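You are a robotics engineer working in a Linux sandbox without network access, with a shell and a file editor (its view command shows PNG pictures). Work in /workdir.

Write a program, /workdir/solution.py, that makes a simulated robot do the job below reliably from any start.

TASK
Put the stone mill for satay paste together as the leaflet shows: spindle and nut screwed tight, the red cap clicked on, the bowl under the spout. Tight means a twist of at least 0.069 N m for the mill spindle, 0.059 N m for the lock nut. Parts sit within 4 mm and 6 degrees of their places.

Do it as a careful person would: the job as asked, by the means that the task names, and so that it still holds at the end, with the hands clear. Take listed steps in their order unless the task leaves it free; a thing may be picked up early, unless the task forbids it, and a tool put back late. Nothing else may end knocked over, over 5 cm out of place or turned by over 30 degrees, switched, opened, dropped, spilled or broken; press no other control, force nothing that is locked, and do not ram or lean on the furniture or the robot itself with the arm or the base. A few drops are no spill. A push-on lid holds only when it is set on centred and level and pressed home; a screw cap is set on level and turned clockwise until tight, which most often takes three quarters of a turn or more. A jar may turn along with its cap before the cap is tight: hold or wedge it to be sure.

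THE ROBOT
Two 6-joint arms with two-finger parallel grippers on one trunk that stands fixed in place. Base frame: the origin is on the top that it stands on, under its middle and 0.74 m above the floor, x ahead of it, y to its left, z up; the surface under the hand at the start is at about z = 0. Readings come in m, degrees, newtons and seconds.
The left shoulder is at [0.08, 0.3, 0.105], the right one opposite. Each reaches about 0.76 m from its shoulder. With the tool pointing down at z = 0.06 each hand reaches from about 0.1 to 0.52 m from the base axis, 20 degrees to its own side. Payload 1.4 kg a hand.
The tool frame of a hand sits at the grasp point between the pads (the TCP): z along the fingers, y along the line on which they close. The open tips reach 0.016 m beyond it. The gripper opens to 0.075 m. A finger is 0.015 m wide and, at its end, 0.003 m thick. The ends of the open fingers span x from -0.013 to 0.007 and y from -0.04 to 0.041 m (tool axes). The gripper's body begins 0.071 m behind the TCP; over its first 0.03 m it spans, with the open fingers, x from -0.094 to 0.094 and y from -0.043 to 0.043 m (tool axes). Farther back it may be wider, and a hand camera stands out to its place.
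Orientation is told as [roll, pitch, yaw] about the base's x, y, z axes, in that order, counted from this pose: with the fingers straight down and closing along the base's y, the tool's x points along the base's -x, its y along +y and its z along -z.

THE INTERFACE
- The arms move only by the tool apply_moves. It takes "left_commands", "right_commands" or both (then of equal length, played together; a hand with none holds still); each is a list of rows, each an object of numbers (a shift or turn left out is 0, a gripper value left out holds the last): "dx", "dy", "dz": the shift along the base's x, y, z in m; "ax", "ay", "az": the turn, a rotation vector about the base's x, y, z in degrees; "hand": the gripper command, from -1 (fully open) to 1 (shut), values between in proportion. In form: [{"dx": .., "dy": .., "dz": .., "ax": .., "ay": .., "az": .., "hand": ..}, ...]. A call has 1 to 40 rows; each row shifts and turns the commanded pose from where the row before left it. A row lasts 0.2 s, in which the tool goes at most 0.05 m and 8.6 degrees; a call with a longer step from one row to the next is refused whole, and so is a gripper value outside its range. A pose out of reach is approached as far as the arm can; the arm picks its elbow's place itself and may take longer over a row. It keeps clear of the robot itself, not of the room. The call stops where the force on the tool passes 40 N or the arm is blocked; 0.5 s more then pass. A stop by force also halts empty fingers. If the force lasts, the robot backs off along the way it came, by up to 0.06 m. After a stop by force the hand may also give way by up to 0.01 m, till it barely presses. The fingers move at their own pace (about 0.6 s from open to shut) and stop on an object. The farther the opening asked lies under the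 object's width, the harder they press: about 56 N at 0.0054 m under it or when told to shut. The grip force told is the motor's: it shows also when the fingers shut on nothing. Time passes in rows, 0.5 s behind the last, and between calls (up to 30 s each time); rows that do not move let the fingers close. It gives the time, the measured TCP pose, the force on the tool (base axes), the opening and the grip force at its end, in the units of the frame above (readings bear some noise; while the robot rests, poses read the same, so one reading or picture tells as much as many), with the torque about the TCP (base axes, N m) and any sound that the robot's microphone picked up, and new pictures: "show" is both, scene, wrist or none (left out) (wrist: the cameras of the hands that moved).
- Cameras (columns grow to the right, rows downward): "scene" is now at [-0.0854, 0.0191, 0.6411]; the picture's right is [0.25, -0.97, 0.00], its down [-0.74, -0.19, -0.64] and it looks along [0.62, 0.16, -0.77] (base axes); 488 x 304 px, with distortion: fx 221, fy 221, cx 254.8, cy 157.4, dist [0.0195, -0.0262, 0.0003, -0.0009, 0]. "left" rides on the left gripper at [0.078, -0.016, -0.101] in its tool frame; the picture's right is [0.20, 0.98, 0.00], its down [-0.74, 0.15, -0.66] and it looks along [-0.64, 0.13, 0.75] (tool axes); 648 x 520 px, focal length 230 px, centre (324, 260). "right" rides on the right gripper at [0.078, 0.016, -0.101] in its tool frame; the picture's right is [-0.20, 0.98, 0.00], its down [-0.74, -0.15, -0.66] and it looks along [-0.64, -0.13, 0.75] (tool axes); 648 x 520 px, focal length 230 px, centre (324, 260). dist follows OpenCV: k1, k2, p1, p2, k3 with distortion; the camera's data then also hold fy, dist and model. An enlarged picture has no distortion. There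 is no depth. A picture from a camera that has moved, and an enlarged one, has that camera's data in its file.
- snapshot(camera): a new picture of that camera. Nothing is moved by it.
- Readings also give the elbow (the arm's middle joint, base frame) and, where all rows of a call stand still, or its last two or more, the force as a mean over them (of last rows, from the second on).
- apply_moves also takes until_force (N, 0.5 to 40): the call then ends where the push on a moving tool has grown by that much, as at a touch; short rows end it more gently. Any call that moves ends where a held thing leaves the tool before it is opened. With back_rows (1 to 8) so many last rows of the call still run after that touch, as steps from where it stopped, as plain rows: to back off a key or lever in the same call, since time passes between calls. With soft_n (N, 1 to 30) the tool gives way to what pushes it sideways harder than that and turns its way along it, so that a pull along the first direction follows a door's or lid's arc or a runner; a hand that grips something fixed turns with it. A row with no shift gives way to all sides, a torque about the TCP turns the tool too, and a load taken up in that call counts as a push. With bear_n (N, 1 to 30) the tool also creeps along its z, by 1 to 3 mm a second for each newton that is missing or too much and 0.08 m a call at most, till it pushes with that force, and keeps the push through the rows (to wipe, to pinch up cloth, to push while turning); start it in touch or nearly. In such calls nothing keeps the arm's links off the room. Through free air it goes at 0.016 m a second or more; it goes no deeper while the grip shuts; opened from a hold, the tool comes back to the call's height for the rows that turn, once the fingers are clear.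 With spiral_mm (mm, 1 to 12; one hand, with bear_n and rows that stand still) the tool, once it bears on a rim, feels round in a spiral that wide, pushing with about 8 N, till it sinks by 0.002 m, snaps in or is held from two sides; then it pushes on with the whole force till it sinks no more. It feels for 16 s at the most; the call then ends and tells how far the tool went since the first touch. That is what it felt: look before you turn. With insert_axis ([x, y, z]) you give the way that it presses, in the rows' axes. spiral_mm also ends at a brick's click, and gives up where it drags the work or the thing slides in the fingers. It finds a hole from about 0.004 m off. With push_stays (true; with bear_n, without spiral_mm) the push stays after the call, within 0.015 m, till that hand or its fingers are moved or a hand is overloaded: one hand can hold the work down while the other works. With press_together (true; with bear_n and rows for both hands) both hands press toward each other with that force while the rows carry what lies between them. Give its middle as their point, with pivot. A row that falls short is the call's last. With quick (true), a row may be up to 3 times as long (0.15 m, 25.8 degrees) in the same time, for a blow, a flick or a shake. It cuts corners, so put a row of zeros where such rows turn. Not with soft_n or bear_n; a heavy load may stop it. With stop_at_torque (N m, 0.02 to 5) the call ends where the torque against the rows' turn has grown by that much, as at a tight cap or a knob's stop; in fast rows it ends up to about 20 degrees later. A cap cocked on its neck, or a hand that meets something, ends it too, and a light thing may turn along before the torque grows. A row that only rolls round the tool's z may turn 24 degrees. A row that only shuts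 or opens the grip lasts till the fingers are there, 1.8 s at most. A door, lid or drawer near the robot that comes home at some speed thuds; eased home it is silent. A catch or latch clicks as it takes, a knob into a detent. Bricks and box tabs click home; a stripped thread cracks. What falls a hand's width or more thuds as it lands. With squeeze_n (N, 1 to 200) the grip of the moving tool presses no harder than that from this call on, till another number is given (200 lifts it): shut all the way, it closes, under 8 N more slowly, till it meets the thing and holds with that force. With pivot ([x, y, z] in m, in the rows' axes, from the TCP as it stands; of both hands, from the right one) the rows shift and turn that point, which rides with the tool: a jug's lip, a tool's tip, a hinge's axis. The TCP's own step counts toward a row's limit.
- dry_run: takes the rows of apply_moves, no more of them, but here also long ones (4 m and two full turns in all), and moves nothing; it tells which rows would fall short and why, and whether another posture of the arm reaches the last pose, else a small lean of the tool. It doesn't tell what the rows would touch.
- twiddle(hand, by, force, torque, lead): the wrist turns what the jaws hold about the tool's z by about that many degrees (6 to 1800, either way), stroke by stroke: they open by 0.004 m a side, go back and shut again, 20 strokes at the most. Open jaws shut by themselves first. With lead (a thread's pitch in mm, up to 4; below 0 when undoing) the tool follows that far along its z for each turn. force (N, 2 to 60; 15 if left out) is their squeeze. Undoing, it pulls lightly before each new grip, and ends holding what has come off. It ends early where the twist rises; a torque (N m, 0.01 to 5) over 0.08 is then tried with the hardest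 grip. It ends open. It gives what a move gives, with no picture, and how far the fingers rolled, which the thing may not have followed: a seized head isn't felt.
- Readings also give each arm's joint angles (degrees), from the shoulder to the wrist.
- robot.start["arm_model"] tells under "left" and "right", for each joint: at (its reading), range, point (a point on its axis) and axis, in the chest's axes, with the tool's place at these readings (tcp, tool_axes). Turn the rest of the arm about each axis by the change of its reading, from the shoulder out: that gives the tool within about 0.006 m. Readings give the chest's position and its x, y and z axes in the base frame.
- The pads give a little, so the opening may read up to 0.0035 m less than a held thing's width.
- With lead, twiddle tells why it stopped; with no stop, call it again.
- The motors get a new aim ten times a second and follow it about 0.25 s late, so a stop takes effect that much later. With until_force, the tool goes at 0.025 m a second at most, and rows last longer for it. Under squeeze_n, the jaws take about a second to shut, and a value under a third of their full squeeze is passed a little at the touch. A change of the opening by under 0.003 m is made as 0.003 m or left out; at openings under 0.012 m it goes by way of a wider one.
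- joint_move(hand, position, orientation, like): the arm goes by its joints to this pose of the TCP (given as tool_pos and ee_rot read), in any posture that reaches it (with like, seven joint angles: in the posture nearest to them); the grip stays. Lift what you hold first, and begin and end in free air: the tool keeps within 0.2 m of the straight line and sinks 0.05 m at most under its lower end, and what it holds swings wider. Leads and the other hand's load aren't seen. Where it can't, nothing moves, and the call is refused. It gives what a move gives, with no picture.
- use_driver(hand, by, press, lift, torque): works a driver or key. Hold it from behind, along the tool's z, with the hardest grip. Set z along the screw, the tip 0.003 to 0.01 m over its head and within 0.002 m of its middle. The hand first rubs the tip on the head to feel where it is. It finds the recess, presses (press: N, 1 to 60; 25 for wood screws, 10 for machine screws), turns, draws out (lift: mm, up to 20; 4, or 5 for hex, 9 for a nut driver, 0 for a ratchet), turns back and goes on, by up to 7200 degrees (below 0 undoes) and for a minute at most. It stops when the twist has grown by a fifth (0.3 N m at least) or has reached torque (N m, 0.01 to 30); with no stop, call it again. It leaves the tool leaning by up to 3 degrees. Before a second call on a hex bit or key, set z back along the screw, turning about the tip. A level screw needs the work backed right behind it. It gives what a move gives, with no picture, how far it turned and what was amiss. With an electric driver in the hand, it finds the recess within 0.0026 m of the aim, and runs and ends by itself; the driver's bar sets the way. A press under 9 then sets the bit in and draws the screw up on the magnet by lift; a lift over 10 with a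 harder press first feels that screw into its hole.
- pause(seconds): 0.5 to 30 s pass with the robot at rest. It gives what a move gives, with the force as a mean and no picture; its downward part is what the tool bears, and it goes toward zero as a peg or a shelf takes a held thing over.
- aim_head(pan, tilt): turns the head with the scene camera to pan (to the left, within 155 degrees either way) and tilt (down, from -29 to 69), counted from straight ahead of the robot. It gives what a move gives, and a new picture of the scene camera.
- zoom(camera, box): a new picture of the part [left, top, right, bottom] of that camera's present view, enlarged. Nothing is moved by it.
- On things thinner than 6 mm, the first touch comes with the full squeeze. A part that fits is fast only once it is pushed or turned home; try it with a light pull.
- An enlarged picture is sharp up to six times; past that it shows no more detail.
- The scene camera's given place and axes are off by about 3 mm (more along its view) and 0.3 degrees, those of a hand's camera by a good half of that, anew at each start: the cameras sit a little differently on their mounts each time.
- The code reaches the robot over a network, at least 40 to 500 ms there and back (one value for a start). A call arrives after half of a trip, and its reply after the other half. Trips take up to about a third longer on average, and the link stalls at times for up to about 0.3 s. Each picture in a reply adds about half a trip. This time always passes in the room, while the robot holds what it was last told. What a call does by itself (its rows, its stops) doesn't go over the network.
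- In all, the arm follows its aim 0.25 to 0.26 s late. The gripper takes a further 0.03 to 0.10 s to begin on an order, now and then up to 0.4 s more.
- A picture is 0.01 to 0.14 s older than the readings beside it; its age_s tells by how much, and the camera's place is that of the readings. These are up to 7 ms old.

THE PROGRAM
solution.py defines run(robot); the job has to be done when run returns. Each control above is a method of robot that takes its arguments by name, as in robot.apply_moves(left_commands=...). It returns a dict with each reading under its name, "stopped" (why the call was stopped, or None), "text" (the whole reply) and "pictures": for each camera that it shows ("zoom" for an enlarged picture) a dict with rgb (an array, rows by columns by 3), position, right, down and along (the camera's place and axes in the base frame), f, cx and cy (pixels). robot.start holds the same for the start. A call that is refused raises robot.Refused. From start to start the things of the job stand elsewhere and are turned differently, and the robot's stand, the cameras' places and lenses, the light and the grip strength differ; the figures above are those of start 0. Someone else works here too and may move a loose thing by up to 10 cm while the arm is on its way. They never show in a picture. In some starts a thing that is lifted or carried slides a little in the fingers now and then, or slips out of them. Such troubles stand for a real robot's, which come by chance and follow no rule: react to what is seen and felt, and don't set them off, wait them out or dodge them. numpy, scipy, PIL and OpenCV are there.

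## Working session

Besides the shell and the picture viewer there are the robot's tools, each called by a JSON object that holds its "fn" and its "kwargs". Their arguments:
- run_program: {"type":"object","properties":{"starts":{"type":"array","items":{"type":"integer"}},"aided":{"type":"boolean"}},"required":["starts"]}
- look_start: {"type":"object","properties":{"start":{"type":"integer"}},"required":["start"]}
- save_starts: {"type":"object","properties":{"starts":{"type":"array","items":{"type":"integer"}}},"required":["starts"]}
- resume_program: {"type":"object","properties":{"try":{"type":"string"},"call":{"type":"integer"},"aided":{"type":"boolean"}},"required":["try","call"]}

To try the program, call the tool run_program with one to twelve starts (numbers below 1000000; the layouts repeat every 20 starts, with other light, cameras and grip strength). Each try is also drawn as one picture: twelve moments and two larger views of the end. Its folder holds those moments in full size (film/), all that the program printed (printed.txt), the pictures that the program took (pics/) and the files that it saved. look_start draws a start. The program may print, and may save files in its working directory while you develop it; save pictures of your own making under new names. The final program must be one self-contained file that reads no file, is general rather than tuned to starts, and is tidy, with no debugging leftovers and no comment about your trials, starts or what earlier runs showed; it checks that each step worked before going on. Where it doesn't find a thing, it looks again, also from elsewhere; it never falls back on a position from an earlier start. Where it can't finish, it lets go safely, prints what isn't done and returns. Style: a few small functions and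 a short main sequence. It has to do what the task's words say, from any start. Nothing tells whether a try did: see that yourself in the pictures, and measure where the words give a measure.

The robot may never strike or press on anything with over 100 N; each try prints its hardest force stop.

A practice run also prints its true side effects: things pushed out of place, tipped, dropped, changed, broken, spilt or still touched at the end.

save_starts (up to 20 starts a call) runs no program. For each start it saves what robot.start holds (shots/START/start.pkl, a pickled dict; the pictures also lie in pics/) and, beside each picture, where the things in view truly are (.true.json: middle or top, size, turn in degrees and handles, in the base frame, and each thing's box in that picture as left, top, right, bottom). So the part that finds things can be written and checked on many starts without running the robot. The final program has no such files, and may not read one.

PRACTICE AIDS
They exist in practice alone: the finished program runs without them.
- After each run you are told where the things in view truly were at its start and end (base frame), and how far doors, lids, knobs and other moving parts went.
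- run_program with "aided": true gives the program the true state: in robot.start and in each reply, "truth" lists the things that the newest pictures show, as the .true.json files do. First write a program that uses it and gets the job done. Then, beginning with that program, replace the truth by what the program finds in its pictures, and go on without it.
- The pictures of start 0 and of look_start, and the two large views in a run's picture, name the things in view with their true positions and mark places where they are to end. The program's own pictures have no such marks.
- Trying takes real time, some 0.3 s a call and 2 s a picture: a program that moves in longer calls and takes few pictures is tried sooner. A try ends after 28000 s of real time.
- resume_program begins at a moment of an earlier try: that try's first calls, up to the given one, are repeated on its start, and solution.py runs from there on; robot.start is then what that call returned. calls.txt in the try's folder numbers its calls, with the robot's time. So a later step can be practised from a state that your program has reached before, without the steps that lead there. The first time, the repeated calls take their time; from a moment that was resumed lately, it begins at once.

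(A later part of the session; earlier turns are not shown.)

```bash
cd /workdir; sed -n 1321,1724p solution.py
```

```text
def swing(shop, part, handle):
    """Turn the stone or the crank on the spindle, by a handle, toward the spout: as far as one grasp gets it.

    The peg has play, so a crank that drags the stone goes a little beyond its place and then back.
    """
    seat, spin = part.seat, part.seat.spin(part)
    spins = np.linspace(spin, 0, 2 + int(abs(spin) / (7.5 * DEG)))
    options, choices = grasps(handle), []
    hands = seat.pose(spins)[:, None] @ inv(part.pose()) @ handle.pose() @ options
    for arm in shop.arms:
        worst = np.maximum.accumulate(reaching(shop, arm, handle, hands, [part]).min(0))
        cost = worst + 2 * np.abs(spins)[:, None] + (spins != 0)[:, None]
        end, best = np.unravel_index(np.argmin(cost), cost.shape)
        choices.append((cost.min(), arm, end, options[best]))
    _, arm, end, grasp = min(choices, key=lambda choice: choice[0])
    approach(shop, arm, handle, grasp)
    grab(arm, handle, 20)
    beyond = spins[end] - shop.peg.fitted() * np.clip(shop.stone.seat.spin(shop.stone), -3 * DEG, 3 * DEG)
    turns = seat.pose(np.r_[np.linspace(seat.spin(part), beyond, end + 2), spins[end]]) @ inv(seat.pose(seat.spin(part)))
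    hands = turns @ arm.hand.pose()
    arm.follow(arm.solve(hands[:-1]), 0.01)
    for hand in hands[-2:]:
        arm.settle(hand, 1 * MM)
    part.local = inv(seat.host.pose()) @ turns[-1] @ part.pose()
    stir(shop, 2)
    withdraw(shop, arm, handle)


def align(shop, part, handle, within):
    for _ in range(6):
        if abs(part.seat.spin(part)) < within:
            return
        swing(shop, part, handle)
    raise Trouble("it does not stay turned toward the spout")


# ---------------------------------------------------------------- finding things

Match = namedtuple("Match", "weight score pose")
NO_MATCH, TILTS = Match(-np.inf, 0.0, None), (0, 18, 45, 72, 92, 180)


def orientations(tilts, step, keyed):
    """Orientations at these tilts, about a step apart; a keyed thing's differ in their spin as well."""
    steps = [step / (keyed or abs(np.sin(tilt * DEG)) + 1e-3) for tilt in tilts]
    return np.concatenate([about(2, np.arange(0, 360, step) * DEG) @ about(0, tilt * DEG) for tilt, step in zip(tilts, steps)])


def stretches(view, T, pixels):
    """For points on an outline, the share that each has in its stretch of 3 mm."""
    cells = pixels * np.linalg.norm(view.eye(T)) / view.f // (3 * MM)
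    _, same, counts = np.unique(cells, axis=0, return_inverse=True, return_counts=True)
    return 1 / counts[same.ravel()]


def weigh(T, shares, score):
    """The weight of a match: how well it agrees, over what length, and less for a thing that does not stand upright."""
    return (score - 0.05 * (T[2, 2] < 0.99) - 0.05 * (T[2, 2] < -0.5)) * shares.sum()


def near(spots, place, reach):
    return np.linalg.norm(spots[:, :2] - place[:2], axis=1) < reach


def scan(view, thing, turns, spots):
    """Poses of a thing in these orientations, resting about these spots, at which it meets many edges: the best first."""
    shape, eye, stride, height = thing.shape, view.camera.pose()[:3, 3], 1 + int(view.f > 500), np.median(spots[:, 2])
    half, centre = int(0.07 * view.f / stride), middle(shape)
    maps = view.edge_maps(stride + 1)[:, ::stride, ::stride]
    maps = [np.where(view.open[::stride, ::stride], layer - 0.5 * cv2.blur(layer, (15, 15)), 0.35) for layer in maps]
    maps = np.array([np.pad(layer, 2 * half) for layer in maps])
    tints = np.pad(view.logs[::stride, ::stride] @ TINT, ((2 * half,) * 2, (2 * half,) * 2, (0, 0)))
    hope = maps.max(0) > 0.36
    if thing.name in TINTS:
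        hope &= cv2.erode(off_colour(view, thing, cv2.blur(tints, (3, 3))), np.ones((7, 7))) < 0.08

    def placed(pixel, turn):
        ray, level = view.ray(pixel), height - ((shape.points - centre) @ turn[2]).min()
        return pose(eye + ray * (level - eye[2]) / min(ray[2], -0.01) - turn @ centre, turn)

    def mean(layers, pixels):
        origins = ((pixels / stride).round().astype(int) + half).clip(0, view.size // stride + 2 * half)
        return sum(layer[v:v + 2 * half, u:u + 2 * half] for layer, (u, v) in zip(layers, origins)) / len(origins)

    def best_in(cell, turn):
        T = placed(cell * stride, turn)
        index = contour(shape, view.eye(T))
        pixels, normals, _ = view.trace(shape, T, index[::1 + len(index) // 90])
        votes = mean([maps[d] for d in directions(normals)], pixels)
        if thing.name in TINTS:
            votes -= off_colour(view, thing, mean(repeat(tints), view.pixels(T, skin(shape, view.eye(T), count=16))))
        v, u = np.unravel_index(votes.argmax(), votes.shape)
        weight = weigh(T, stretches(view, T, view.pixels(T, shape.points[index])), votes.max() - 0.25)
        return weight, placed((cell + (u, v) - half) * stride, turn)

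    def on_spots(T, reach):
        return near(spots, put(T, centre), reach).any()

    found = []
    for u, v in np.mgrid[half:maps.shape[2] - 3 * half:2 * half, half:maps.shape[1] - 3 * half:2 * half].reshape(2, -1).T:
        cell = np.array((u, v))
        if hope[v + half:v + 3 * half, u + half:u + 3 * half].sum() > 10 and on_spots(placed(cell * stride, turns[0]), 0.08):
            best = [(weight, T) for weight, T in (best_in(cell, turn) for turn in turns) if on_spots(T, 0.03)]
            found += best[:1] + sorted(best[1:], key=first)[-3:]
    return [T for _, T in sorted(found, key=first, reverse=True)]


def supported(shop, view, part, T):
    """The pose, if there is one, at which a part is in its seat or lies on something, and looks as it does at pose T."""
    ray = unit(put(T, middle(part.shape)) - view.camera.pose()[:3, 3])
    poses = pose(np.arange(50, -60, -1.5)[:, None] * MM * ray) @ T
    misses = part.seat.miss(poses)
    if shop.due(part) and misses.min() < 3 * MM:
        return [poses[misses.argmin()]]
    points = put(poses, part.shape.points[::1 + len(part.shape.points) // 40])
    k = np.argmax(shop.room(points, part).min(1) > -1 * MM)
    place = put(poses[k], middle(part.shape))
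    taken = any(np.linalg.norm(other.middle() - place) < 16 * MM for other in shop.parts if other.placed and other is not part)
    return [poses[k]] if k and not taken and shop.in_reach(points[k, points[0, :, 2].argmin()]) else []


def judge(view, part, T, screens):
    """Fit a part to a view from a pose, and see how well it agrees: in its outline, in the worst direction too, and in colour."""
    tilt = 0.5 if T[2, 2] > 0.999 and not part.keyed else 8
    root = adjoint(pose(middle(part.shape))) * (5, 5, 4, tilt, tilt, 8) * UNITS
    slack = max(1.5, 0.7 * MM * view.f / np.linalg.norm(view.eye(T)))
    for reaches in ((8, 5.5, 4, 2.7), (3.3, 2, 1.3)):
        T = fit(view, part.shape, T, T, root @ root.T, screens, np.multiply(reaches, slack)).pose
    index = view.outline(part.shape, T, screens)
    if len(index) < 12:
        return NO_MATCH
    pixels, normals, _ = view.trace(part.shape, T, index)
    offset, clear = view.edges_near(pixels, normals, 1.3 * slack)
    shares, agreement = stretches(view, T, pixels), clear * np.exp(-(offset / slack) ** 2)
    weighted = normals.T * shares
    worst = np.linalg.eigvals(np.linalg.solve(weighted @ normals + 0.2 * np.eye(2), weighted * agreement @ normals)).real.min()
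    score = (np.average(agreement, weights=shares) + worst) / 2 - stain(view, part, T, screens)
    return Match(weigh(T, shares, score - 0.3), score, T)


def likeliest(shop, view, part, starts):
    """The best match of a part from these poses."""
    screens = shop.screens(view, part)
    matches = [judge(view, part, T, screens) for start in starts for T in supported(shop, view, part, start)]
    return max(matches, key=first, default=NO_MATCH)


def twins(part, T):
    """A pose, and the others about the same middle that a part could be mistaken for."""
    turns = T[:3, :3] @ about(2 if part.keyed else 0, (0, np.pi))
    turns = turns if part.keyed else np.r_[turns, orientations(TILTS, 25, False)]
    shifts = pose(np.outer((-12, -8, -4, 4, 8, 12), (0, 0, MM)))
    return np.r_[pose(put(T, middle(part.shape)), turns) @ pose(-middle(part.shape)), T @ shifts, [part.pose()]]


def adopt(shop, view, part, T):
    """Settle how a part lies that shows at about this pose. If it matches well, take it into the belief."""
    match = likeliest(shop, view, part, twins(part, T))
    if match.score < 0.5 or match.weight < 8:
        return False
    tilt = 4 if match.pose[2, 2] > 0.99 else 12
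    host = part.seat.host if shop.due(part) and part.seat.miss(match.pose) < 3 * MM else None
    T = by_holes(shop, view, match.pose, 0) if part is shop.stone else match.pose
    shop.belief.fix(part, host, T, (*[2 if host else 12] * 2, 7, tilt, tilt, 12), pose(put(T, middle(part.shape))))
    shop.measure(view, part)
    view.wipe(part.shape, part.pose(), shop.screens(view, part))
    return True


def spot(shop, view, part, spots):
    """The best match of a part about these spots, or in its seat."""
    if part is shop.crank:
        turns = orientations((0, 105, -105), 10, True)
    else:
        turns = orientations([0] if part.keyed else TILTS, 20, False)
    levels = spots[:, 2] // 0.06
    starts = [T for level in set(levels) for T in scan(view, part, turns, spots[levels == level])[:8 if level else 50]]
    if shop.due(part) and near(spots, part.seat.pose()[:3, 3], 0.05).any():
        depths, spins = (3, SPINS) if part.keyed else (16, SPINS[:1])
        starts += [T @ pose(turn=turn) for T in part.seat.way_in(depths) for turn in about(2, spins)]
    return likeliest(shop, view, part, starts + [part.pose()])


def discover(shop, view, parts):
    """Search a view for these parts, and take the clearest matches first."""
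    spots = shop.ground()
    for match, part in sorted(((spot(shop, view, part, spots), part) for part in parts), key=lambda pair: -pair[0].score):
        if match.score > 0.4:
            adopt(shop, view, part, match.pose)


def clean(shop, view):
    """Make a view ready for a search: wipe the edges of all that is known."""
    for thing in shop.known():
        view.wipe(thing.shape, thing.pose(), shop.screens(view, thing))
    return view


def find_mill(shop):
    """See that the mill is about where it was, or else turn the head till it shows."""
    def there():
        return track(shop, shop.picture(shop.head, corners(shop.mill)), shop.mill, (8, 8, 0, 0, 0, 5))

    if shop.mill.placed and there():
        return
    doubt = np.diag((10, 10, 0.3, 0.05, 0.05, 5) * UNITS) ** 2
    for pan in (0, 25, -25):
        view = shop.turn_head(pan)
        starts = scan(view, shop.mill, orientations([0], 6, True), TABLE + (0, 0, BOARD_TOP))[:30]
        for best in sorted((fit(view, MILL, T, T, doubt) for T in starts), key=lambda f: -f.score)[:2]:
            shop.belief.fix(shop.mill, None, best.pose, (6, 6, 0.3, 0.05, 0.05, 3))
            if there():
                return
    raise Trouble("the mill is nowhere to be seen")


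def find_leaflet(shop, view):
    """The leaflet leans back, somewhere behind the board."""
    T = shop.board.pose() @ pose((0, 0.198, 0.005), about(0, -29.5 * DEG))
    shop.belief.fix(shop.leaflet, None, T, (70, 6, 3, 1, 0.5, 2), pose(T[:3, 3], shop.board.pose()[:3, :3]))
    if shop.measure(shop.picture(shop.head), shop.leaflet):
        shop.belief.loosen(shop.leaflet, (2, 2, 2, 0.3, 0.3, 0.3))
        shop.measure(view, shop.leaflet)


def survey(shop):
    """Look over the whole table with the head, and find the mill, its board and all loose parts afresh."""
    loose = [part for part in shop.parts if not part.fitted()]
    for part in loose:
        part.forget()
    find_mill(shop)
    view = shop.panorama()
    if not shop.board.placed:
        shop.belief.fix(shop.board, None, shop.mill.pose() @ pose((0.04, -0.04, -MILL_TOP)), (15, 15, 0.3, 0.05, 0.05, 3))
    if not shop.measure(view, shop.board):
        shop.board.forget()
        raise Trouble("the board is not under the mill")
    shop.measure(view, shop.mill)
    find_leaflet(shop, view)
    balance(shop, view)
    discover(shop, clean(shop, view), loose)
    return view


def lookout(shop, part, spots):
    """Bring a hand's camera to where it sees most of these spots, from another side than the head. Tell which it sees."""
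    heading, lean, back = shop.random.uniform((-np.pi, -35 * DEG, 0.11), (np.pi, 35 * DEG, 0.15), (400, 3)).T
    spots, choices = spots + (0, 0, 0.008), [(0, None, None, np.zeros(len(spots), bool))]
    hands = pose(shop.random.choice(spots, len(back)), aim(heading, lean)) @ pose(np.outer(back, (0, 0, -1)))
    screens = np.concatenate([put(thing.pose(), thing.shape.triangles) for thing in shop.known() if thing is not part])
    for arm in shop.arms:
        cost = shop.awkwardness(arm, hands, WIDEST, 0.01)
        for k in np.flatnonzero(cost < 0.8)[:40]:
            camera = hands[k] @ arm.camera.local
            rays = spots - camera[:3, 3]
            seen = (unit(rays) @ camera[:3, 2] > 0.72) & (np.linalg.norm(rays, axis=1) < 0.33) & (unit(rays)[:, 2] < -0.5)
            gripper = put(hands[k], join(CARRIAGE, fingers(arm.opening, 4)).triangles)
            seen[seen] = ~hidden(spots[seen], camera[:3, 3], np.r_[screens, gripper])
            parallax = np.linalg.norm(np.cross(unit(rays), unit(spots - shop.head.pose()[:3, 3])), axis=1)
            choices.append(((0.7 + parallax.clip(0, 0.7))[seen].sum() * (1 - 0.3 * cost[k]), arm, hands[k], seen))
    _, arm, hand, seen = max(choices, key=first)
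    if arm:
        arm.travel(hand)
    return arm, seen


def search(shop, part, spots, looks):
    """Look over these spots with the hands' cameras till a part shows."""
    while looks and len(spots):
        arm, seen = lookout(shop, part, spots)
        part.forget()
        if not arm:
            break
        view = bearings(shop, arm)
        balance(shop, view)
        match = spot(shop, clean(shop, view), part, spots[seen])
        if match.score > 0.35:
            adopt(shop, clean(shop, shop.picture(arm.camera, put(match.pose, part.shape.points))), part, match.pose)
        arm.travel(arm.rest)
        if part.placed:
            shop.measure(shop.picture(shop.head, corners(part)), part)
            return True
        spots, looks = spots[~seen], looks - 1
    return False


def locate(shop, part):
    """See from close by how a part lies: where it was, where the head sees its like, where the head cannot see, or anywhere."""
    def lies_near(place):
        return search(shop, part, spots[near(spots, place, 0.035)], 1)

    spots, last = shop.ground(), part.middle()
    if part.placed and lies_near(last):
        return
    view = survey(shop)
    for _ in range(3):
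        if part.placed and lies_near(part.middle()):
            return
        discover(shop, view, [part])
    part.forget()
    blind = hidden(spots + (0, 0, 0.008), shop.head.pose()[:3, 3], np.concatenate(shop.screens(view, part)))
    if not (part.tried and lies_near(last) or search(shop, part, spots[blind], 5) or search(shop, part, spots, 12)):
        raise Trouble("it is nowhere to be seen")


# ---------------------------------------------------------------- the job

def prepare(shop):
    survey(shop)
    for arm in shop.arms:
        calibrate(shop, arm)


def astray(shop, part):
    """Whether a part is not home in its seat. The bowl can also lie beside it, or aslant."""
    shift, turn = np.linalg.norm(gap(part.seat.pose(part.seat.spin(part)), part.pose()).reshape(2, 3), axis=1)
    return shift > 3.2 * MM or turn > 4 * DEG if part is shop.bowl else part.seat.out(part) > 4.5 * MM


def install(shop, part):
    """Do one step of the leaflet, or what is left of it."""
    if not part.fitted():
        locate(shop, part)
    loose = part.seat.out(part) > part.seat.home if part.screwed else astray(shop, part) or part is shop.cap
    if not part.fitted() or loose and not part.fast:
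        carry(shop, part)
    if part.screwed and not part.fast:
        tighten(shop, part)
    if part is shop.cap and not part.fast:
        raise Trouble("it has not clicked on")
    if part.keyed:
        align(shop, part, part, (3 if part is shop.stone else 7) * DEG)
    if shop.cap.fast:
        align(shop, shop.crank, shop.grip, 1.1 * DEG)
    if astray(shop, part):
        raise Trouble("it does not sit in its place")


def recheck(shop, part):
    """See that a part is still in its seat, and put it back if it is not."""
    if part.fitted() and not inspect(shop, shop.head, part):
        part.forget()
    install(shop, part)


def clear_hands(shop):
    """Put down what a hand still holds, and bring both hands to rest."""
    for arm in shop.arms:
        part = arm.held
        if part and "snap" in arm.heard:
            part.fast = shop.belief.fix(part, part.seat.host, part.seat.pose(), np.ones(6)).placed
        elif part:
            if holds(arm, part):
                put_back(shop, arm, part)
            part.forget()
        if arm.pinching or np.linalg.norm(gap(arm.hand.pose(), arm.rest)[:3]) > 0.05:
            arm.lift_off(0.05)
            arm.travel(arm.rest)


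def review(shop, part):
    """After trouble, see where the mill is and how its stone and crank are turned, and trust nothing about the part."""
    find_mill(shop)
    stir(shop, 5)
    inspect(shop, shop.head, shop.mill)
    if not part.fast:
        part.forget()


def persist(shop, step, *part, tries=8):
    """Do a step; after any trouble, clear the hands, look again and go on from there."""
    for attempt in range(tries):
        try:
            clear_hands(shop)
            if attempt and part:
                review(shop, *part)
            step(shop, *part)
            return True
        except (Trouble, shop.robot.Refused, ValueError, IndexError) as trouble:
            print(*(p.name + ":" for p in part), trouble)
    return False


def let_go(shop):
    """Give up safely: what a hand holds is put back or, failing that, lowered till it touches."""
    if not persist(shop, clear_hands, tries=2):
        for arm in shop.arms:
            if arm.held:
                arm.lower(raised(arm.hand.pose(), -0.3))
            arm.lift_off(0.08)


def run(robot):
    shop = Shop(robot)
    steps = [(prepare,)] + [(install, part) for part in shop.parts]
    steps += [(recheck, part) for part in (shop.peg, shop.hopper, shop.bowl)]
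    for step in steps:
        if not persist(shop, *step):
            let_go(shop)
            print("Not done:", ", ".join(part.name for part in shop.parts if part in step or not part.fitted()))
            return
    print("The mill is put together.")
```

{"fn": "run_program", "kwargs": {"starts": [120,121,122,123,124,125,126,127]}}

```text
start 120: the program ran to its end; ended at 2096 s after 1285 calls; force stops 0; side effects: none; picture: runs/034_start120/film.png
truly, at the start (base frame, m): brass bearing ring middle [0.274, 0.185, 0.019], turned -90.0 degrees; upper millstone middle [0.271, 0.331, 0.034], turned 87.0 degrees; crank arm middle [0.223, -0.235, 0.046], turned 95.0 degrees; drive peg middle [0.524, 0.083, 0.036], turned -42.0 degrees; white washer middle [0.274, 0.12, 0.018], turned -90.0 degrees; crank grip middle [0.54, -0.188, 0.033], turned 148.0 degrees; small blue bowl middle [0.506, -0.267, 0.025], turned 49.0 degrees; mill spindle middle [0.474, 0.345, 0.055], turned -90.0 degrees; lock nut middle [0.289, -0.047, 0.016], turned -33.0 degrees; grip cap middle [0.219, -0.023, 0.016], turned -5.0 degrees; stone mill base middle [0.414, -0.02, 0.054], turned -90.0 degrees; stone mill board middle [0.374, -0.015, 0.014], turned -90.0 degrees; stone mill leaflet middle [0.669, -0.015, 0.133], turned -90.0 degrees
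truly, at the end (base frame, m): upper millstone middle [0.415, 0.025, 0.124], turned -87.0 degrees; crank arm middle [0.414, -0.022, 0.182], turned -90.0 degrees; drive peg middle [0.415, -0.013, 0.147], turned -62.0 degrees; white washer middle [0.414, 0.024, 0.163], turned 166.0 degrees; crank grip middle [0.415, -0.067, 0.182], turned 170.0 degrees; feed hopper middle [0.413, 0.062, 0.15], turned -142.0 degrees; small blue bowl middle [0.416, -0.098, 0.039], turned 96.0 degrees; mill spindle middle [0.414, 0.025, 0.135], turned -140.0 degrees; lock nut middle [0.414, 0.025, 0.172], turned -64.0 degrees; grip cap middle [0.414, -0.068, 0.214], turned -95.0 degrees
upper stone: the arm met something
bowl: it does not show in the fingers
The mill is put together.

start 121: the program ran to its end; ended at 1711 s after 1096 calls; force stops 0; side effects: none; picture: runs/034_start121/film.png
truly, at the start (base frame, m): brass bearing ring middle [0.274, 0.285, 0.019], turned -90.0 degrees; upper millstone middle [0.381, 0.414, 0.034], turned -92.0 degrees; crank arm middle [0.166, -0.191, 0.039], turned -120.0 degrees; drive peg middle [0.427, 0.324, 0.036], turned 121.0 degrees; white washer middle [0.274, 0.22, 0.018], turned -90.0 degrees; crank grip middle [0.451, -0.197, 0.033], turned 45.0 degrees; feed hopper middle [0.557, 0.392, 0.03], turned 77.0 degrees; small blue bowl middle [0.377, -0.258, 0.025], turned -117.0 degrees; mill spindle middle [0.474, 0.445, 0.055], turned -90.0 degrees; lock nut middle [0.225, 0.257, 0.016], turned -172.0 degrees; grip cap middle [0.153, 0.032, 0.007], turned 38.0 degrees; stone mill base middle [0.414, 0.08, 0.054], turned -90.0 degrees; stone mill board middle [0.374, 0.085, 0.014], turned -90.0 degrees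; stone mill leaflet middle [0.664, 0.09, 0.133], turned -89.0 degrees
truly, at the end (base frame, m): upper millstone middle [0.415, 0.125, 0.124], turned -90.0 degrees; crank arm middle [0.414, 0.079, 0.182], turned -90.0 degrees; drive peg middle [0.414, 0.088, 0.146], turned 43.0 degrees; white washer middle [0.414, 0.124, 0.163], turned 157.0 degrees; crank grip middle [0.415, 0.035, 0.182], turned 35.0 degrees; feed hopper middle [0.416, 0.162, 0.15], turned 4.0 degrees; small blue bowl middle [0.415, 0.003, 0.039], turned -88.0 degrees; mill spindle middle [0.415, 0.125, 0.135], turned 170.0 degrees; lock nut middle [0.415, 0.125, 0.172], turned 138.0 degrees; grip cap middle [0.415, 0.033, 0.214], turned 69.0 degrees; stone mill base middle [0.415, 0.08, 0.054], turned -90.0 degrees
The mill is put together.

start 122: the program ran to its end; ended at 2068 s after 1305 calls; force stops 0; side effects: none; picture: runs/034_start122/film.png
truly, at the start (base frame, m): brass bearing ring middle [0.224, 0.135, 0.019], turned -90.0 degrees; upper millstone middle [0.293, 0.315, 0.034], turned 164.0 degrees; crank arm middle [0.253, -0.319, 0.046], turned 91.0 degrees; drive peg middle [0.435, 0.379, 0.027], turned -134.0 degrees; white washer middle [0.224, 0.07, 0.018], turned -90.0 degrees; crank grip middle [0.49, -0.229, 0.033], turned 50.0 degrees; feed hopper middle [0.186, 0.237, 0.039], turned 47.0 degrees; small blue bowl middle [0.436, -0.303, 0.025], turned 93.0 degrees; mill spindle middle [0.424, 0.295, 0.055], turned -90.0 degrees; lock nut middle [0.263, 0.194, 0.016], turned 88.0 degrees; grip cap middle [0.203, -0.135, 0.016], turned -34.0 degrees; stone mill base middle [0.364, -0.07, 0.054], turned -90.0 degrees; stone mill board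 middle [0.324, -0.065, 0.014], turned -90.0 degrees; stone mill leaflet middle [0.619, -0.071, 0.133], turned -90.0 degrees
truly, at the end (base frame, m): upper millstone middle [0.364, -0.025, 0.124], turned -93.0 degrees; crank arm middle [0.365, -0.072, 0.182], turned -90.0 degrees; drive peg middle [0.364, -0.063, 0.147], turned 162.0 degrees; white washer middle [0.364, -0.026, 0.163], turned 60.0 degrees; crank grip middle [0.364, -0.116, 0.182], turned 87.0 degrees; feed hopper middle [0.367, 0.011, 0.15], turned 19.0 degrees; small blue bowl middle [0.364, -0.146, 0.039], turned 99.0 degrees; mill spindle middle [0.364, -0.025, 0.135], turned 141.0 degrees; lock nut middle [0.364, -0.025, 0.172], turned 60.0 degrees; grip cap middle [0.365, -0.118, 0.214], turned -21.0 degrees
spindle: it does not lie as it did
The mill is put together.

start 123: the program ran to its end; ended at 1716 s after 1198 calls; force stops 0; side effects: none; picture: runs/034_start123/film.png
truly, at the start (base frame, m): brass bearing ring middle [0.274, 0.235, 0.019], turned -90.0 degrees; upper millstone middle [0.352, 0.442, 0.034], turned -169.0 degrees; crank arm middle [0.193, -0.226, 0.042], turned 119.0 degrees; drive peg middle [0.53, 0.153, 0.036], turned -141.0 degrees; white washer middle [0.274, 0.17, 0.018], turned -90.0 degrees; crank grip middle [0.35, -0.139, 0.033], turned -45.0 degrees; feed hopper middle [0.405, 0.2, 0.039], turned -90.0 degrees; small blue bowl middle [0.446, -0.256, 0.025], turned 141.0 degrees; lock nut middle [0.139, 0.161, 0.007], turned 37.0 degrees; grip cap middle [0.276, -0.093, 0.016], turned 156.0 degrees; stone mill base middle [0.414, 0.03, 0.054], turned -90.0 degrees; stone mill board middle [0.374, 0.035, 0.014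], turned -90.0 degrees; stone mill leaflet middle [0.659, 0.046, 0.133], turned -91.0 degrees
truly, at the end (base frame, m): upper millstone middle [0.415, 0.075, 0.124], turned -87.0 degrees; crank arm middle [0.413, 0.028, 0.182], turned -91.0 degrees; drive peg middle [0.414, 0.038, 0.147], turned -154.0 degrees; white washer middle [0.414, 0.074, 0.163], turned 169.0 degrees; crank grip middle [0.413, -0.016, 0.182], turned -38.0 degrees; feed hopper middle [0.413, 0.112, 0.15], turned -117.0 degrees; small blue bowl middle [0.414, -0.048, 0.039], turned -40.0 degrees; mill spindle middle [0.414, 0.074, 0.135], turned -128.0 degrees; lock nut middle [0.414, 0.074, 0.172], turned -37.0 degrees; grip cap middle [0.413, -0.018, 0.214], turned 137.0 degrees; stone mill base middle [0.414, 0.029, 0.054], turned -90.0 degrees
The mill is put together.

start 124: the program ran to its end; ended at 2138 s after 1335 calls; force stops 0; side effects: none; picture: runs/034_start124/film.png
truly, at the start (base frame, m): brass bearing ring middle [0.274, 0.185, 0.019], turned -90.0 degrees; upper millstone middle [0.3, 0.302, 0.034], turned 140.0 degrees; crank arm middle [0.212, -0.199, 0.044], turned -136.0 degrees; drive peg middle [0.343, 0.398, 0.012], turned 72.0 degrees; white washer middle [0.274, 0.12, 0.018], turned -90.0 degrees; crank grip middle [0.404, -0.24, 0.033], turned 14.0 degrees; feed hopper middle [0.405, 0.252, 0.039], turned -156.0 degrees; small blue bowl middle [0.45, -0.323, 0.025], turned -108.0 degrees; mill spindle middle [0.474, 0.345, 0.055], turned -90.0 degrees; lock nut middle [0.279, -0.041, 0.016], turned 23.0 degrees; grip cap middle [0.158, -0.014, 0.009], turned 86.0 degrees; stone mill base middle [0.414, -0.02, 0.054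], turned -90.0 degrees; stone mill leaflet middle [0.663, -0.122, 0.133], turned -88.0 degrees; stone mill board middle [0.374, -0.015, 0.014], turned -90.0 degrees
truly, at the end (base frame, m): upper millstone middle [0.412, 0.026, 0.124], turned -90.0 degrees; crank arm middle [0.413, -0.02, 0.182], turned -90.0 degrees; drive peg middle [0.413, -0.011, 0.146], turned -162.0 degrees; white washer middle [0.412, 0.026, 0.163], turned 117.0 degrees; crank grip middle [0.413, -0.064, 0.182], turned 41.0 degrees; feed hopper middle [0.412, 0.062, 0.15], turned 153.0 degrees; small blue bowl middle [0.413, -0.096, 0.039], turned 72.0 degrees; mill spindle middle [0.412, 0.026, 0.135], turned -140.0 degrees; lock nut middle [0.412, 0.026, 0.172], turned -3.0 degrees; grip cap middle [0.413, -0.066, 0.214], turned 43.0 degrees
drive peg: it is not where it was left
The mill is put together.

start 125: the program ran to its end; ended at 1784 s after 1240 calls; force stops 0; side effects: none; picture: runs/034_start125/film.png
truly, at the start (base frame, m): brass bearing ring middle [0.274, 0.185, 0.019], turned -90.0 degrees; upper millstone middle [0.399, 0.256, 0.034], turned -64.0 degrees; crank arm middle [0.17, -0.192, 0.039], turned 119.0 degrees; drive peg middle [0.506, 0.338, 0.036], turned -88.0 degrees; white washer middle [0.274, 0.12, 0.018], turned -90.0 degrees; crank grip middle [0.491, -0.372, 0.033], turned 180.0 degrees; small blue bowl middle [0.361, -0.386, 0.025], turned -112.0 degrees; mill spindle middle [0.474, 0.345, 0.055], turned -90.0 degrees; lock nut middle [0.227, 0.187, 0.016], turned 63.0 degrees; grip cap middle [0.235, -0.076, 0.016], turned 38.0 degrees; stone mill base middle [0.414, -0.02, 0.054], turned -90.0 degrees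; stone mill board middle [0.374, -0.015, 0.014], turned -90.0 degrees; stone mill leaflet middle [0.669, -0.015, 0.133], turned -90.0 degrees
truly, at the end (base frame, m): upper millstone middle [0.415, 0.024, 0.124], turned -89.0 degrees; crank arm middle [0.414, -0.022, 0.182], turned -91.0 degrees; drive peg middle [0.414, -0.013, 0.146], turned -177.0 degrees; white washer middle [0.414, 0.024, 0.163], turned 91.0 degrees; crank grip middle [0.413, -0.067, 0.182], turned -141.0 degrees; feed hopper middle [0.415, 0.061, 0.15], turned 131.0 degrees; small blue bowl middle [0.416, -0.099, 0.039], turned -67.0 degrees; mill spindle middle [0.414, 0.025, 0.135], turned 157.0 degrees; lock nut middle [0.414, 0.025, 0.172], turned 31.0 degrees; grip cap middle [0.413, -0.068, 0.214], turned 19.0 degrees
The mill is put together.

start 126: the program ran to its end; ended at 2006 s after 1233 calls; force stops 0; side effects: none; picture: runs/034_start126/film.png
truly, at the start (base frame, m): brass bearing ring middle [0.274, 0.135, 0.019], turned -90.0 degrees; upper millstone middle [0.329, 0.323, 0.034], turned 137.0 degrees; crank arm middle [0.273, -0.295, 0.051], turned 95.0 degrees; drive peg middle [0.348, 0.23, 0.036], turned -148.0 degrees; white washer middle [0.274, 0.07, 0.018], turned -90.0 degrees; crank grip middle [0.524, -0.107, 0.033], turned -177.0 degrees; feed hopper middle [0.512, 0.34, 0.039], turned 41.0 degrees; small blue bowl middle [0.4, -0.44, 0.025], turned 146.0 degrees; mill spindle middle [0.474, 0.295, 0.055], turned -90.0 degrees; lock nut middle [0.194, 0.032, 0.009], turned 9.0 degrees; grip cap middle [0.264, -0.129, 0.016], turned 18.0 degrees; stone mill base middle [0.414, -0.07, 0.054], turned -90.0 degrees; stone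 mill board middle [0.374, -0.065, 0.014], turned -90.0 degrees; stone mill leaflet middle [0.664, -0.065, 0.133], turned -89.0 degrees
truly, at the end (base frame, m): upper millstone middle [0.415, -0.024, 0.124], turned -90.0 degrees; crank arm middle [0.414, -0.071, 0.182], turned -91.0 degrees; drive peg middle [0.415, -0.062, 0.146], turned -140.0 degrees; white washer middle [0.414, -0.026, 0.163], turned -166.0 degrees; crank grip middle [0.413, -0.115, 0.182], turned 162.0 degrees; feed hopper middle [0.415, 0.012, 0.15], turned -23.0 degrees; small blue bowl middle [0.415, -0.146, 0.039], turned -27.0 degrees; mill spindle middle [0.415, -0.025, 0.135], turned -127.0 degrees; lock nut middle [0.415, -0.025, 0.172], turned -125.0 degrees; grip cap middle [0.413, -0.117, 0.214], turned -10.0 degrees
bowl: it does not lie as it did
The mill is put together.

start 127: the program ran to its end; ended at 1611 s after 1169 calls; force stops 0; side effects: none; picture: runs/034_start127/film.png
truly, at the start (base frame, m): brass bearing ring middle [0.274, 0.285, 0.019], turned -90.0 degrees; upper millstone middle [0.409, 0.357, 0.034], turned -6.0 degrees; crank arm middle [0.203, -0.177, 0.044], turned -78.0 degrees; drive peg middle [0.484, 0.491, 0.036], turned -166.0 degrees; white washer middle [0.274, 0.22, 0.018], turned -90.0 degrees; crank grip middle [0.47, -0.105, 0.033], turned 90.0 degrees; feed hopper middle [0.512, 0.28, 0.039], turned -4.0 degrees; small blue bowl middle [0.41, -0.226, 0.025], turned -9.0 degrees; mill spindle middle [0.474, 0.445, 0.055], turned -90.0 degrees; lock nut middle [0.217, 0.214, 0.016], turned -155.0 degrees; grip cap middle [0.154, 0.071, 0.007], turned 11.0 degrees; fire extinguisher middle [-0.199,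 0.609, 0.02], turned 0.0 degrees; stone mill base middle [0.414, 0.08, 0.054], turned -90.0 degrees; stone mill board middle [0.374, 0.085, 0.014], turned -90.0 degrees; stone mill leaflet middle [0.664, 0.037, 0.133], turned -90.0 degrees
truly, at the end (base frame, m): upper millstone middle [0.414, 0.124, 0.124], turned -89.0 degrees; crank arm middle [0.414, 0.078, 0.182], turned -91.0 degrees; drive peg middle [0.414, 0.087, 0.146], turned 151.0 degrees; white washer middle [0.414, 0.124, 0.163], turned -167.0 degrees; crank grip middle [0.413, 0.033, 0.182], turned 81.0 degrees; feed hopper middle [0.414, 0.162, 0.15], turned -66.0 degrees; small blue bowl middle [0.414, 0.004, 0.039], turned 9.0 degrees; mill spindle middle [0.414, 0.124, 0.135], turned 161.0 degrees; lock nut middle [0.414, 0.124, 0.172], turned 174.0 degrees; grip cap middle [0.413, 0.032, 0.214], turned 15.0 degrees; stone mill base middle [0.414, 0.079, 0.054], turned -90.0 degrees
The mill is put together.
```

View /workdir/runs/034_start120/film.png

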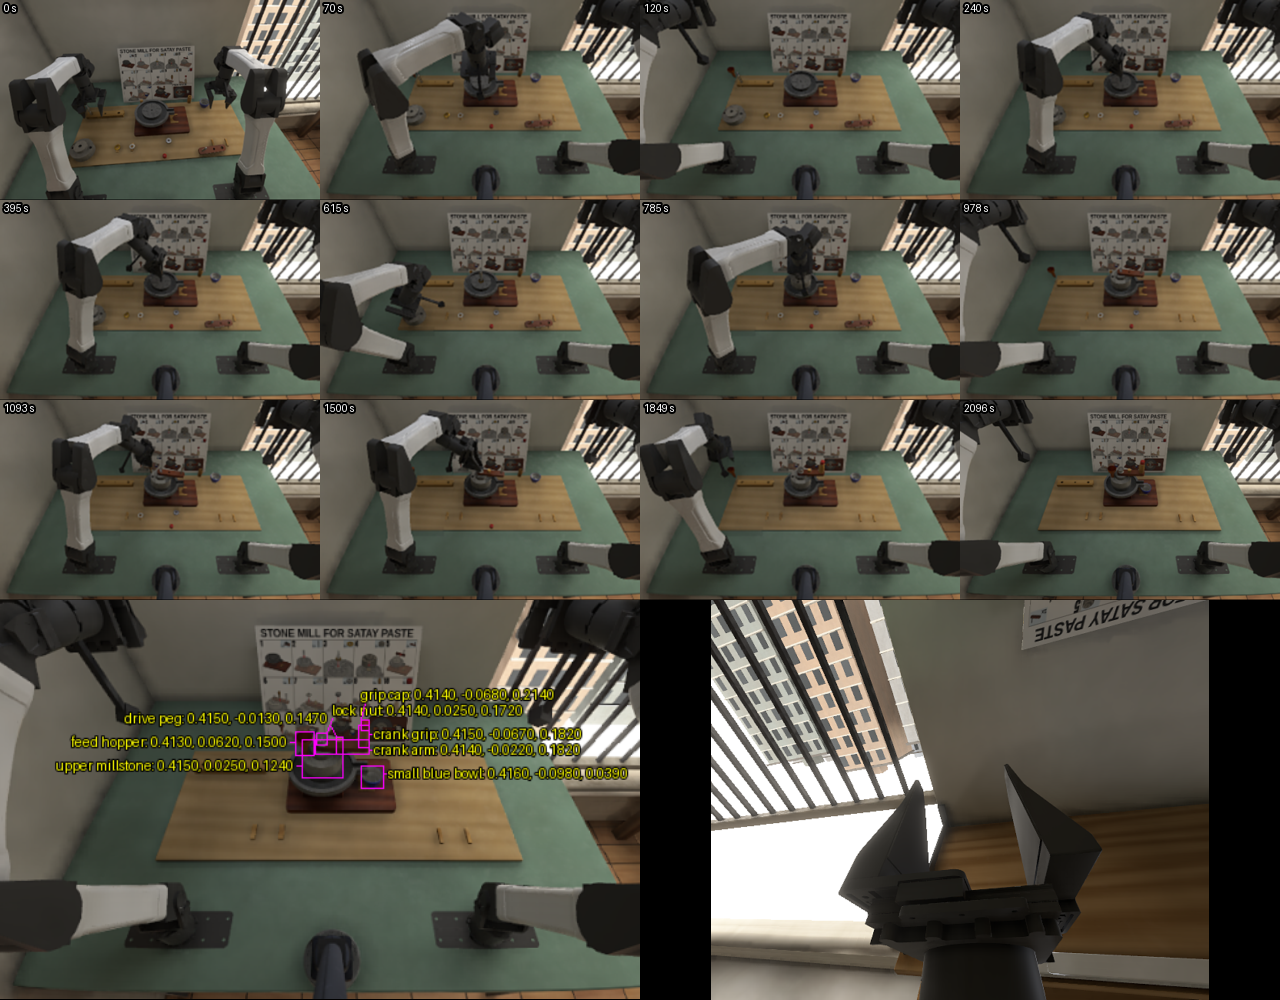

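```bash
cd /workdir; cat dev/cp.py; ls runs/034_start120; head -5 runs/034_start120/calls.txt; echo ...; grep -n -i -E "stop|block|left the|slip|thud|heard" runs/034_start120/calls.txt | grep -v -i "stop_at_torque" | head -20
```

```text
# cp.py cols RUN:n ... pictures of a clean run at or before picture number n
import sys,glob,cv2,numpy as np,json
ims=[]; C=int(sys.argv[1]); W=min(520,1500//C)
for a in sys.argv[2:]:
    r,n=a.split(':'); F=sorted(glob.glob('/workdir/runs/%s/pics/*.png'%r.replace('_','_start')),key=lambda f:int(f.split('/')[-1].split('_')[0]))
    N=[0]*3+[int(l.split()[0]) for l in open('/workdir/runs/%s/calls.txt'%r.replace('_','_start')) if l.split()[3] in('zoom','snapshot','aim_head')]
    n,f=[(k,f) for k,f in zip(N,F) if k<=int(n)][-1]
    im=(255*(cv2.imread(f)/255)**.7).astype('u1')
    try:
        if json.load(open(f[:-3]+'json'))['down'][2]>0: im=im[::-1,::-1].copy()
    except Exception: pass
    im=cv2.resize(im,(W,int(W*im.shape[0]/im.shape[1])),interpolation=cv2.INTER_AREA); cv2.putText(im,'%s:%d'%(r,n),(3,18),0,.55,(0,255,255),2); ims.append(im)
H=max(i.shape[0] for i in ims); ims=[np.pad(i,((0,H-i.shape[0]),(0,0),(0,0))) for i in ims]; ims+=[0*ims[0]]*(-len(ims)%C)
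cv2.imwrite('/tmp/a.png',np.vstack([np.hstack(ims[i:i+C]) for i in range(0,len(ims),C)]))
calls.txt
film
film.png
pics
printed.txt
solution.py
1 1.6 s apply_moves
2 6.5 s apply_moves
3 8.3 s apply_moves
4 13.0 s apply_moves
5 14.4 s aim_head
...
```

```bash
cd /workdir; for r in 120 124; do echo == $r; awk '$4=="dry_run"{printf "%s(%ss) ", $1, $2}' runs/034_start$r/calls.txt; echo; awk '$4=="zoom"{n++; if(n==12) printf "survey@%s ", $1; next} {n=0}' runs/034_start$r/calls.txt; echo; done; sed -n '1195,1285p' runs/034_start120/calls.txt | awk '{printf "%s:%s ", $1, substr($4,1,4)}'
```

```text
== 120
46(119.5s) 47(120.0s) 246(506.6s) 247(507.2s) 313(596.6s) 314(597.1s) 358(677.5s) 359(678.0s) 459(821.3s) 460(821.9s) 602(1062.7s) 603(1063.1s) 695(1170.3s) 696(1170.9s) 757(1249.4s) 758(1250.0s) 963(1661.8s) 964(1662.3s) 1035(1757.1s) 1036(1757.7s) 1097(1841.7s) 1098(1842.1s) 1159(1923.4s) 1160(1924.0s) 1226(2024.6s) 1227(2025.2s) 
survey@17 survey@347 survey@583 survey@1215 
== 124
46(123.3s) 47(123.7s) 249(536.4s) 250(537.0s) 317(630.9s) 318(631.4s) 416(773.6s) 417(774.2s) 549(942.1s) 550(942.9s) 551(943.5s) 552(944.2s) 553(944.7s) 554(945.5s) 555(946.0s) 556(946.9s) 557(947.5s) 558(948.4s) 559(949.0s) 560(949.9s) 561(951.5s) 562(952.4s) 563(952.9s) 564(953.8s) 565(954.4s) 566(955.4s) 567(955.9s) 568(956.8s) 569(957.3s) 570(958.2s) 571(958.8s) 572(959.8s) 573(960.4s) 574(961.2s) 575(961.8s) 576(962.6s) 577(963.2s) 578(964.0s) 579(965.5s) 580(966.3s) 581(966.9s) 582(967.7s) 583(968.3s) 584(969.2s) 585(969.8s) 656(1081.9s) 657(1082.8s) 772(1208.7s) 773(1209.3s) 840(1301.1s) 841(1301.8s) 1058(1755.9s) 1059(1756.4s) 1121(1840.0s) 1122(1840.5s) 1217(1980.1s) 1218(1980.6s) 1279(2064.0s) 1280(2064.6s) 
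survey@17 survey@644 
1195:appl 1196:appl 1197:appl 1198:appl 1199:appl 1200:appl 1201:appl 1202:appl 1203:appl 1204:zoom 1205:zoom 1206:zoom 1207:zoom 1208:zoom 1209:zoom 1210:zoom 1211:zoom 1212:zoom 1213:zoom 1214:zoom 1215:zoom 1216:zoom 1217:zoom 1218:zoom 1219:snap 1220:snap 1221:appl 1222:snap 1223:zoom 1224:appl 1225:zoom 1226:dry_ 1227:dry_ 1228:appl 1229:appl 1230:snap 1231:zoom 1232:appl 1233:zoom 1234:appl 1235:appl 1236:appl 1237:appl 1238:zoom 1239:appl 1240:appl 1241:appl 1242:appl 1243:appl 1244:snap 1245:zoom 1246:zoom 1247:appl 1248:appl 1249:appl 1250:appl 1251:appl 1252:snap 1253:zoom 1254:zoom 1255:appl 1256:appl 1257:snap 1258:zoom 1259:zoom 1260:appl 1261:appl 1262:appl 1263:appl 1264:appl 1265:appl 1266:appl 1267:appl 1268:appl 1269:appl 1270:appl 1271:snap 1272:zoom 1273:zoom 1274:appl 1275:appl 1276:appl 1277:appl 1278:appl 1279:snap 1280:zoom 1281:appl 1282:zoom 1283:zoom 1284:zoom 1285:zoom 
```

```bash
cd /workdir; sed -n '1159,1204p' runs/034_start120/calls.txt | awk '{printf "%s:%s ", $1, substr($4,1,4)}'; echo; sed -n '585,660p' runs/034_start124/calls.txt | awk '{printf "%s:%s ", $1, substr($4,1,4)}'; echo; sed -n '313,350p' runs/034_start120/calls.txt | awk '{printf "%s:%s ", $1, substr($4,1,4)}'; echo;  sed -n '550,605p' runs/034_start120/calls.txt | awk '{printf "%s:%s ", $1, substr($4,1,4)}'
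```

```text
1159:dry_ 1160:dry_ 1161:appl 1162:appl 1163:snap 1164:zoom 1165:appl 1166:appl 1167:zoom 1168:appl 1169:appl 1170:appl 1171:appl 1172:appl 1173:appl 1174:zoom 1175:appl 1176:appl 1177:appl 1178:appl 1179:appl 1180:appl 1181:snap 1182:zoom 1183:zoom 1184:appl 1185:appl 1186:appl 1187:appl 1188:appl 1189:appl 1190:appl 1191:appl 1192:appl 1193:appl 1194:appl 1195:appl 1196:appl 1197:appl 1198:appl 1199:appl 1200:appl 1201:appl 1202:appl 1203:appl 1204:zoom 
585:dry_ 586:appl 587:appl 588:snap 589:zoom 590:appl 591:zoom 592:appl 593:appl 594:zoom 595:appl 596:appl 597:appl 598:appl 599:appl 600:appl 601:snap 602:zoom 603:zoom 604:appl 605:appl 606:snap 607:zoom 608:zoom 609:appl 610:appl 611:snap 612:zoom 613:zoom 614:appl 615:appl 616:appl 617:appl 618:appl 619:appl 620:appl 621:appl 622:snap 623:zoom 624:zoom 625:appl 626:appl 627:appl 628:appl 629:appl 630:snap 631:zoom 632:appl 633:zoom 634:zoom 635:zoom 636:zoom 637:zoom 638:zoom 639:zoom 640:zoom 641:zoom 642:zoom 643:zoom 644:zoom 645:zoom 646:zoom 647:zoom 648:zoom 649:snap 650:snap 651:appl 652:snap 653:zoom 654:appl 655:zoom 656:dry_ 657:dry_ 658:appl 659:appl 660:snap 
313:dry_ 314:dry_ 315:appl 316:appl 317:snap 318:zoom 319:appl 320:appl 321:appl 322:appl 323:zoom 324:appl 325:appl 326:zoom 327:appl 328:appl 329:appl 330:appl 331:appl 332:appl 333:appl 334:appl 335:appl 336:zoom 337:zoom 338:zoom 339:zoom 340:zoom 341:zoom 342:zoom 343:zoom 344:zoom 345:zoom 346:zoom 347:zoom 348:zoom 349:zoom 350:zoom 
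550:snap 551:zoom 552:appl 553:appl 554:appl 555:zoom 556:appl 557:zoom 558:appl 559:appl 560:appl 561:appl 562:appl 563:appl 564:appl 565:appl 566:appl 567:appl 568:appl 569:snap 570:zoom 571:appl 572:zoom 573:zoom 574:zoom 575:zoom 576:zoom 577:zoom 578:zoom 579:zoom 580:zoom 581:zoom 582:zoom 583:zoom 584:zoom 585:zoom 586:snap 587:snap 588:appl 589:snap 590:appl 591:appl 592:snap 593:appl 594:appl 595:snap 596:appl 597:appl 598:snap 599:zoom 600:appl 601:zoom 602:dry_ 603:dry_ 604:appl 605:appl 
```

```bash
cd /workdir; export OMP_NUM_THREADS=1; python3 dev/cp.py 4 034_120:1174 034_120:1181 034_120:1182 034_120:1183 034_120:1223 034_120:1225 034_120:1280 034_120:1285 034_124:612 034_124:623 034_124:624 034_124:631 034_124:633 034_124:653 034_124:655 034_124:649 034_120:318 034_120:323 034_120:326 034_120:336
```

```text
(no output)
```

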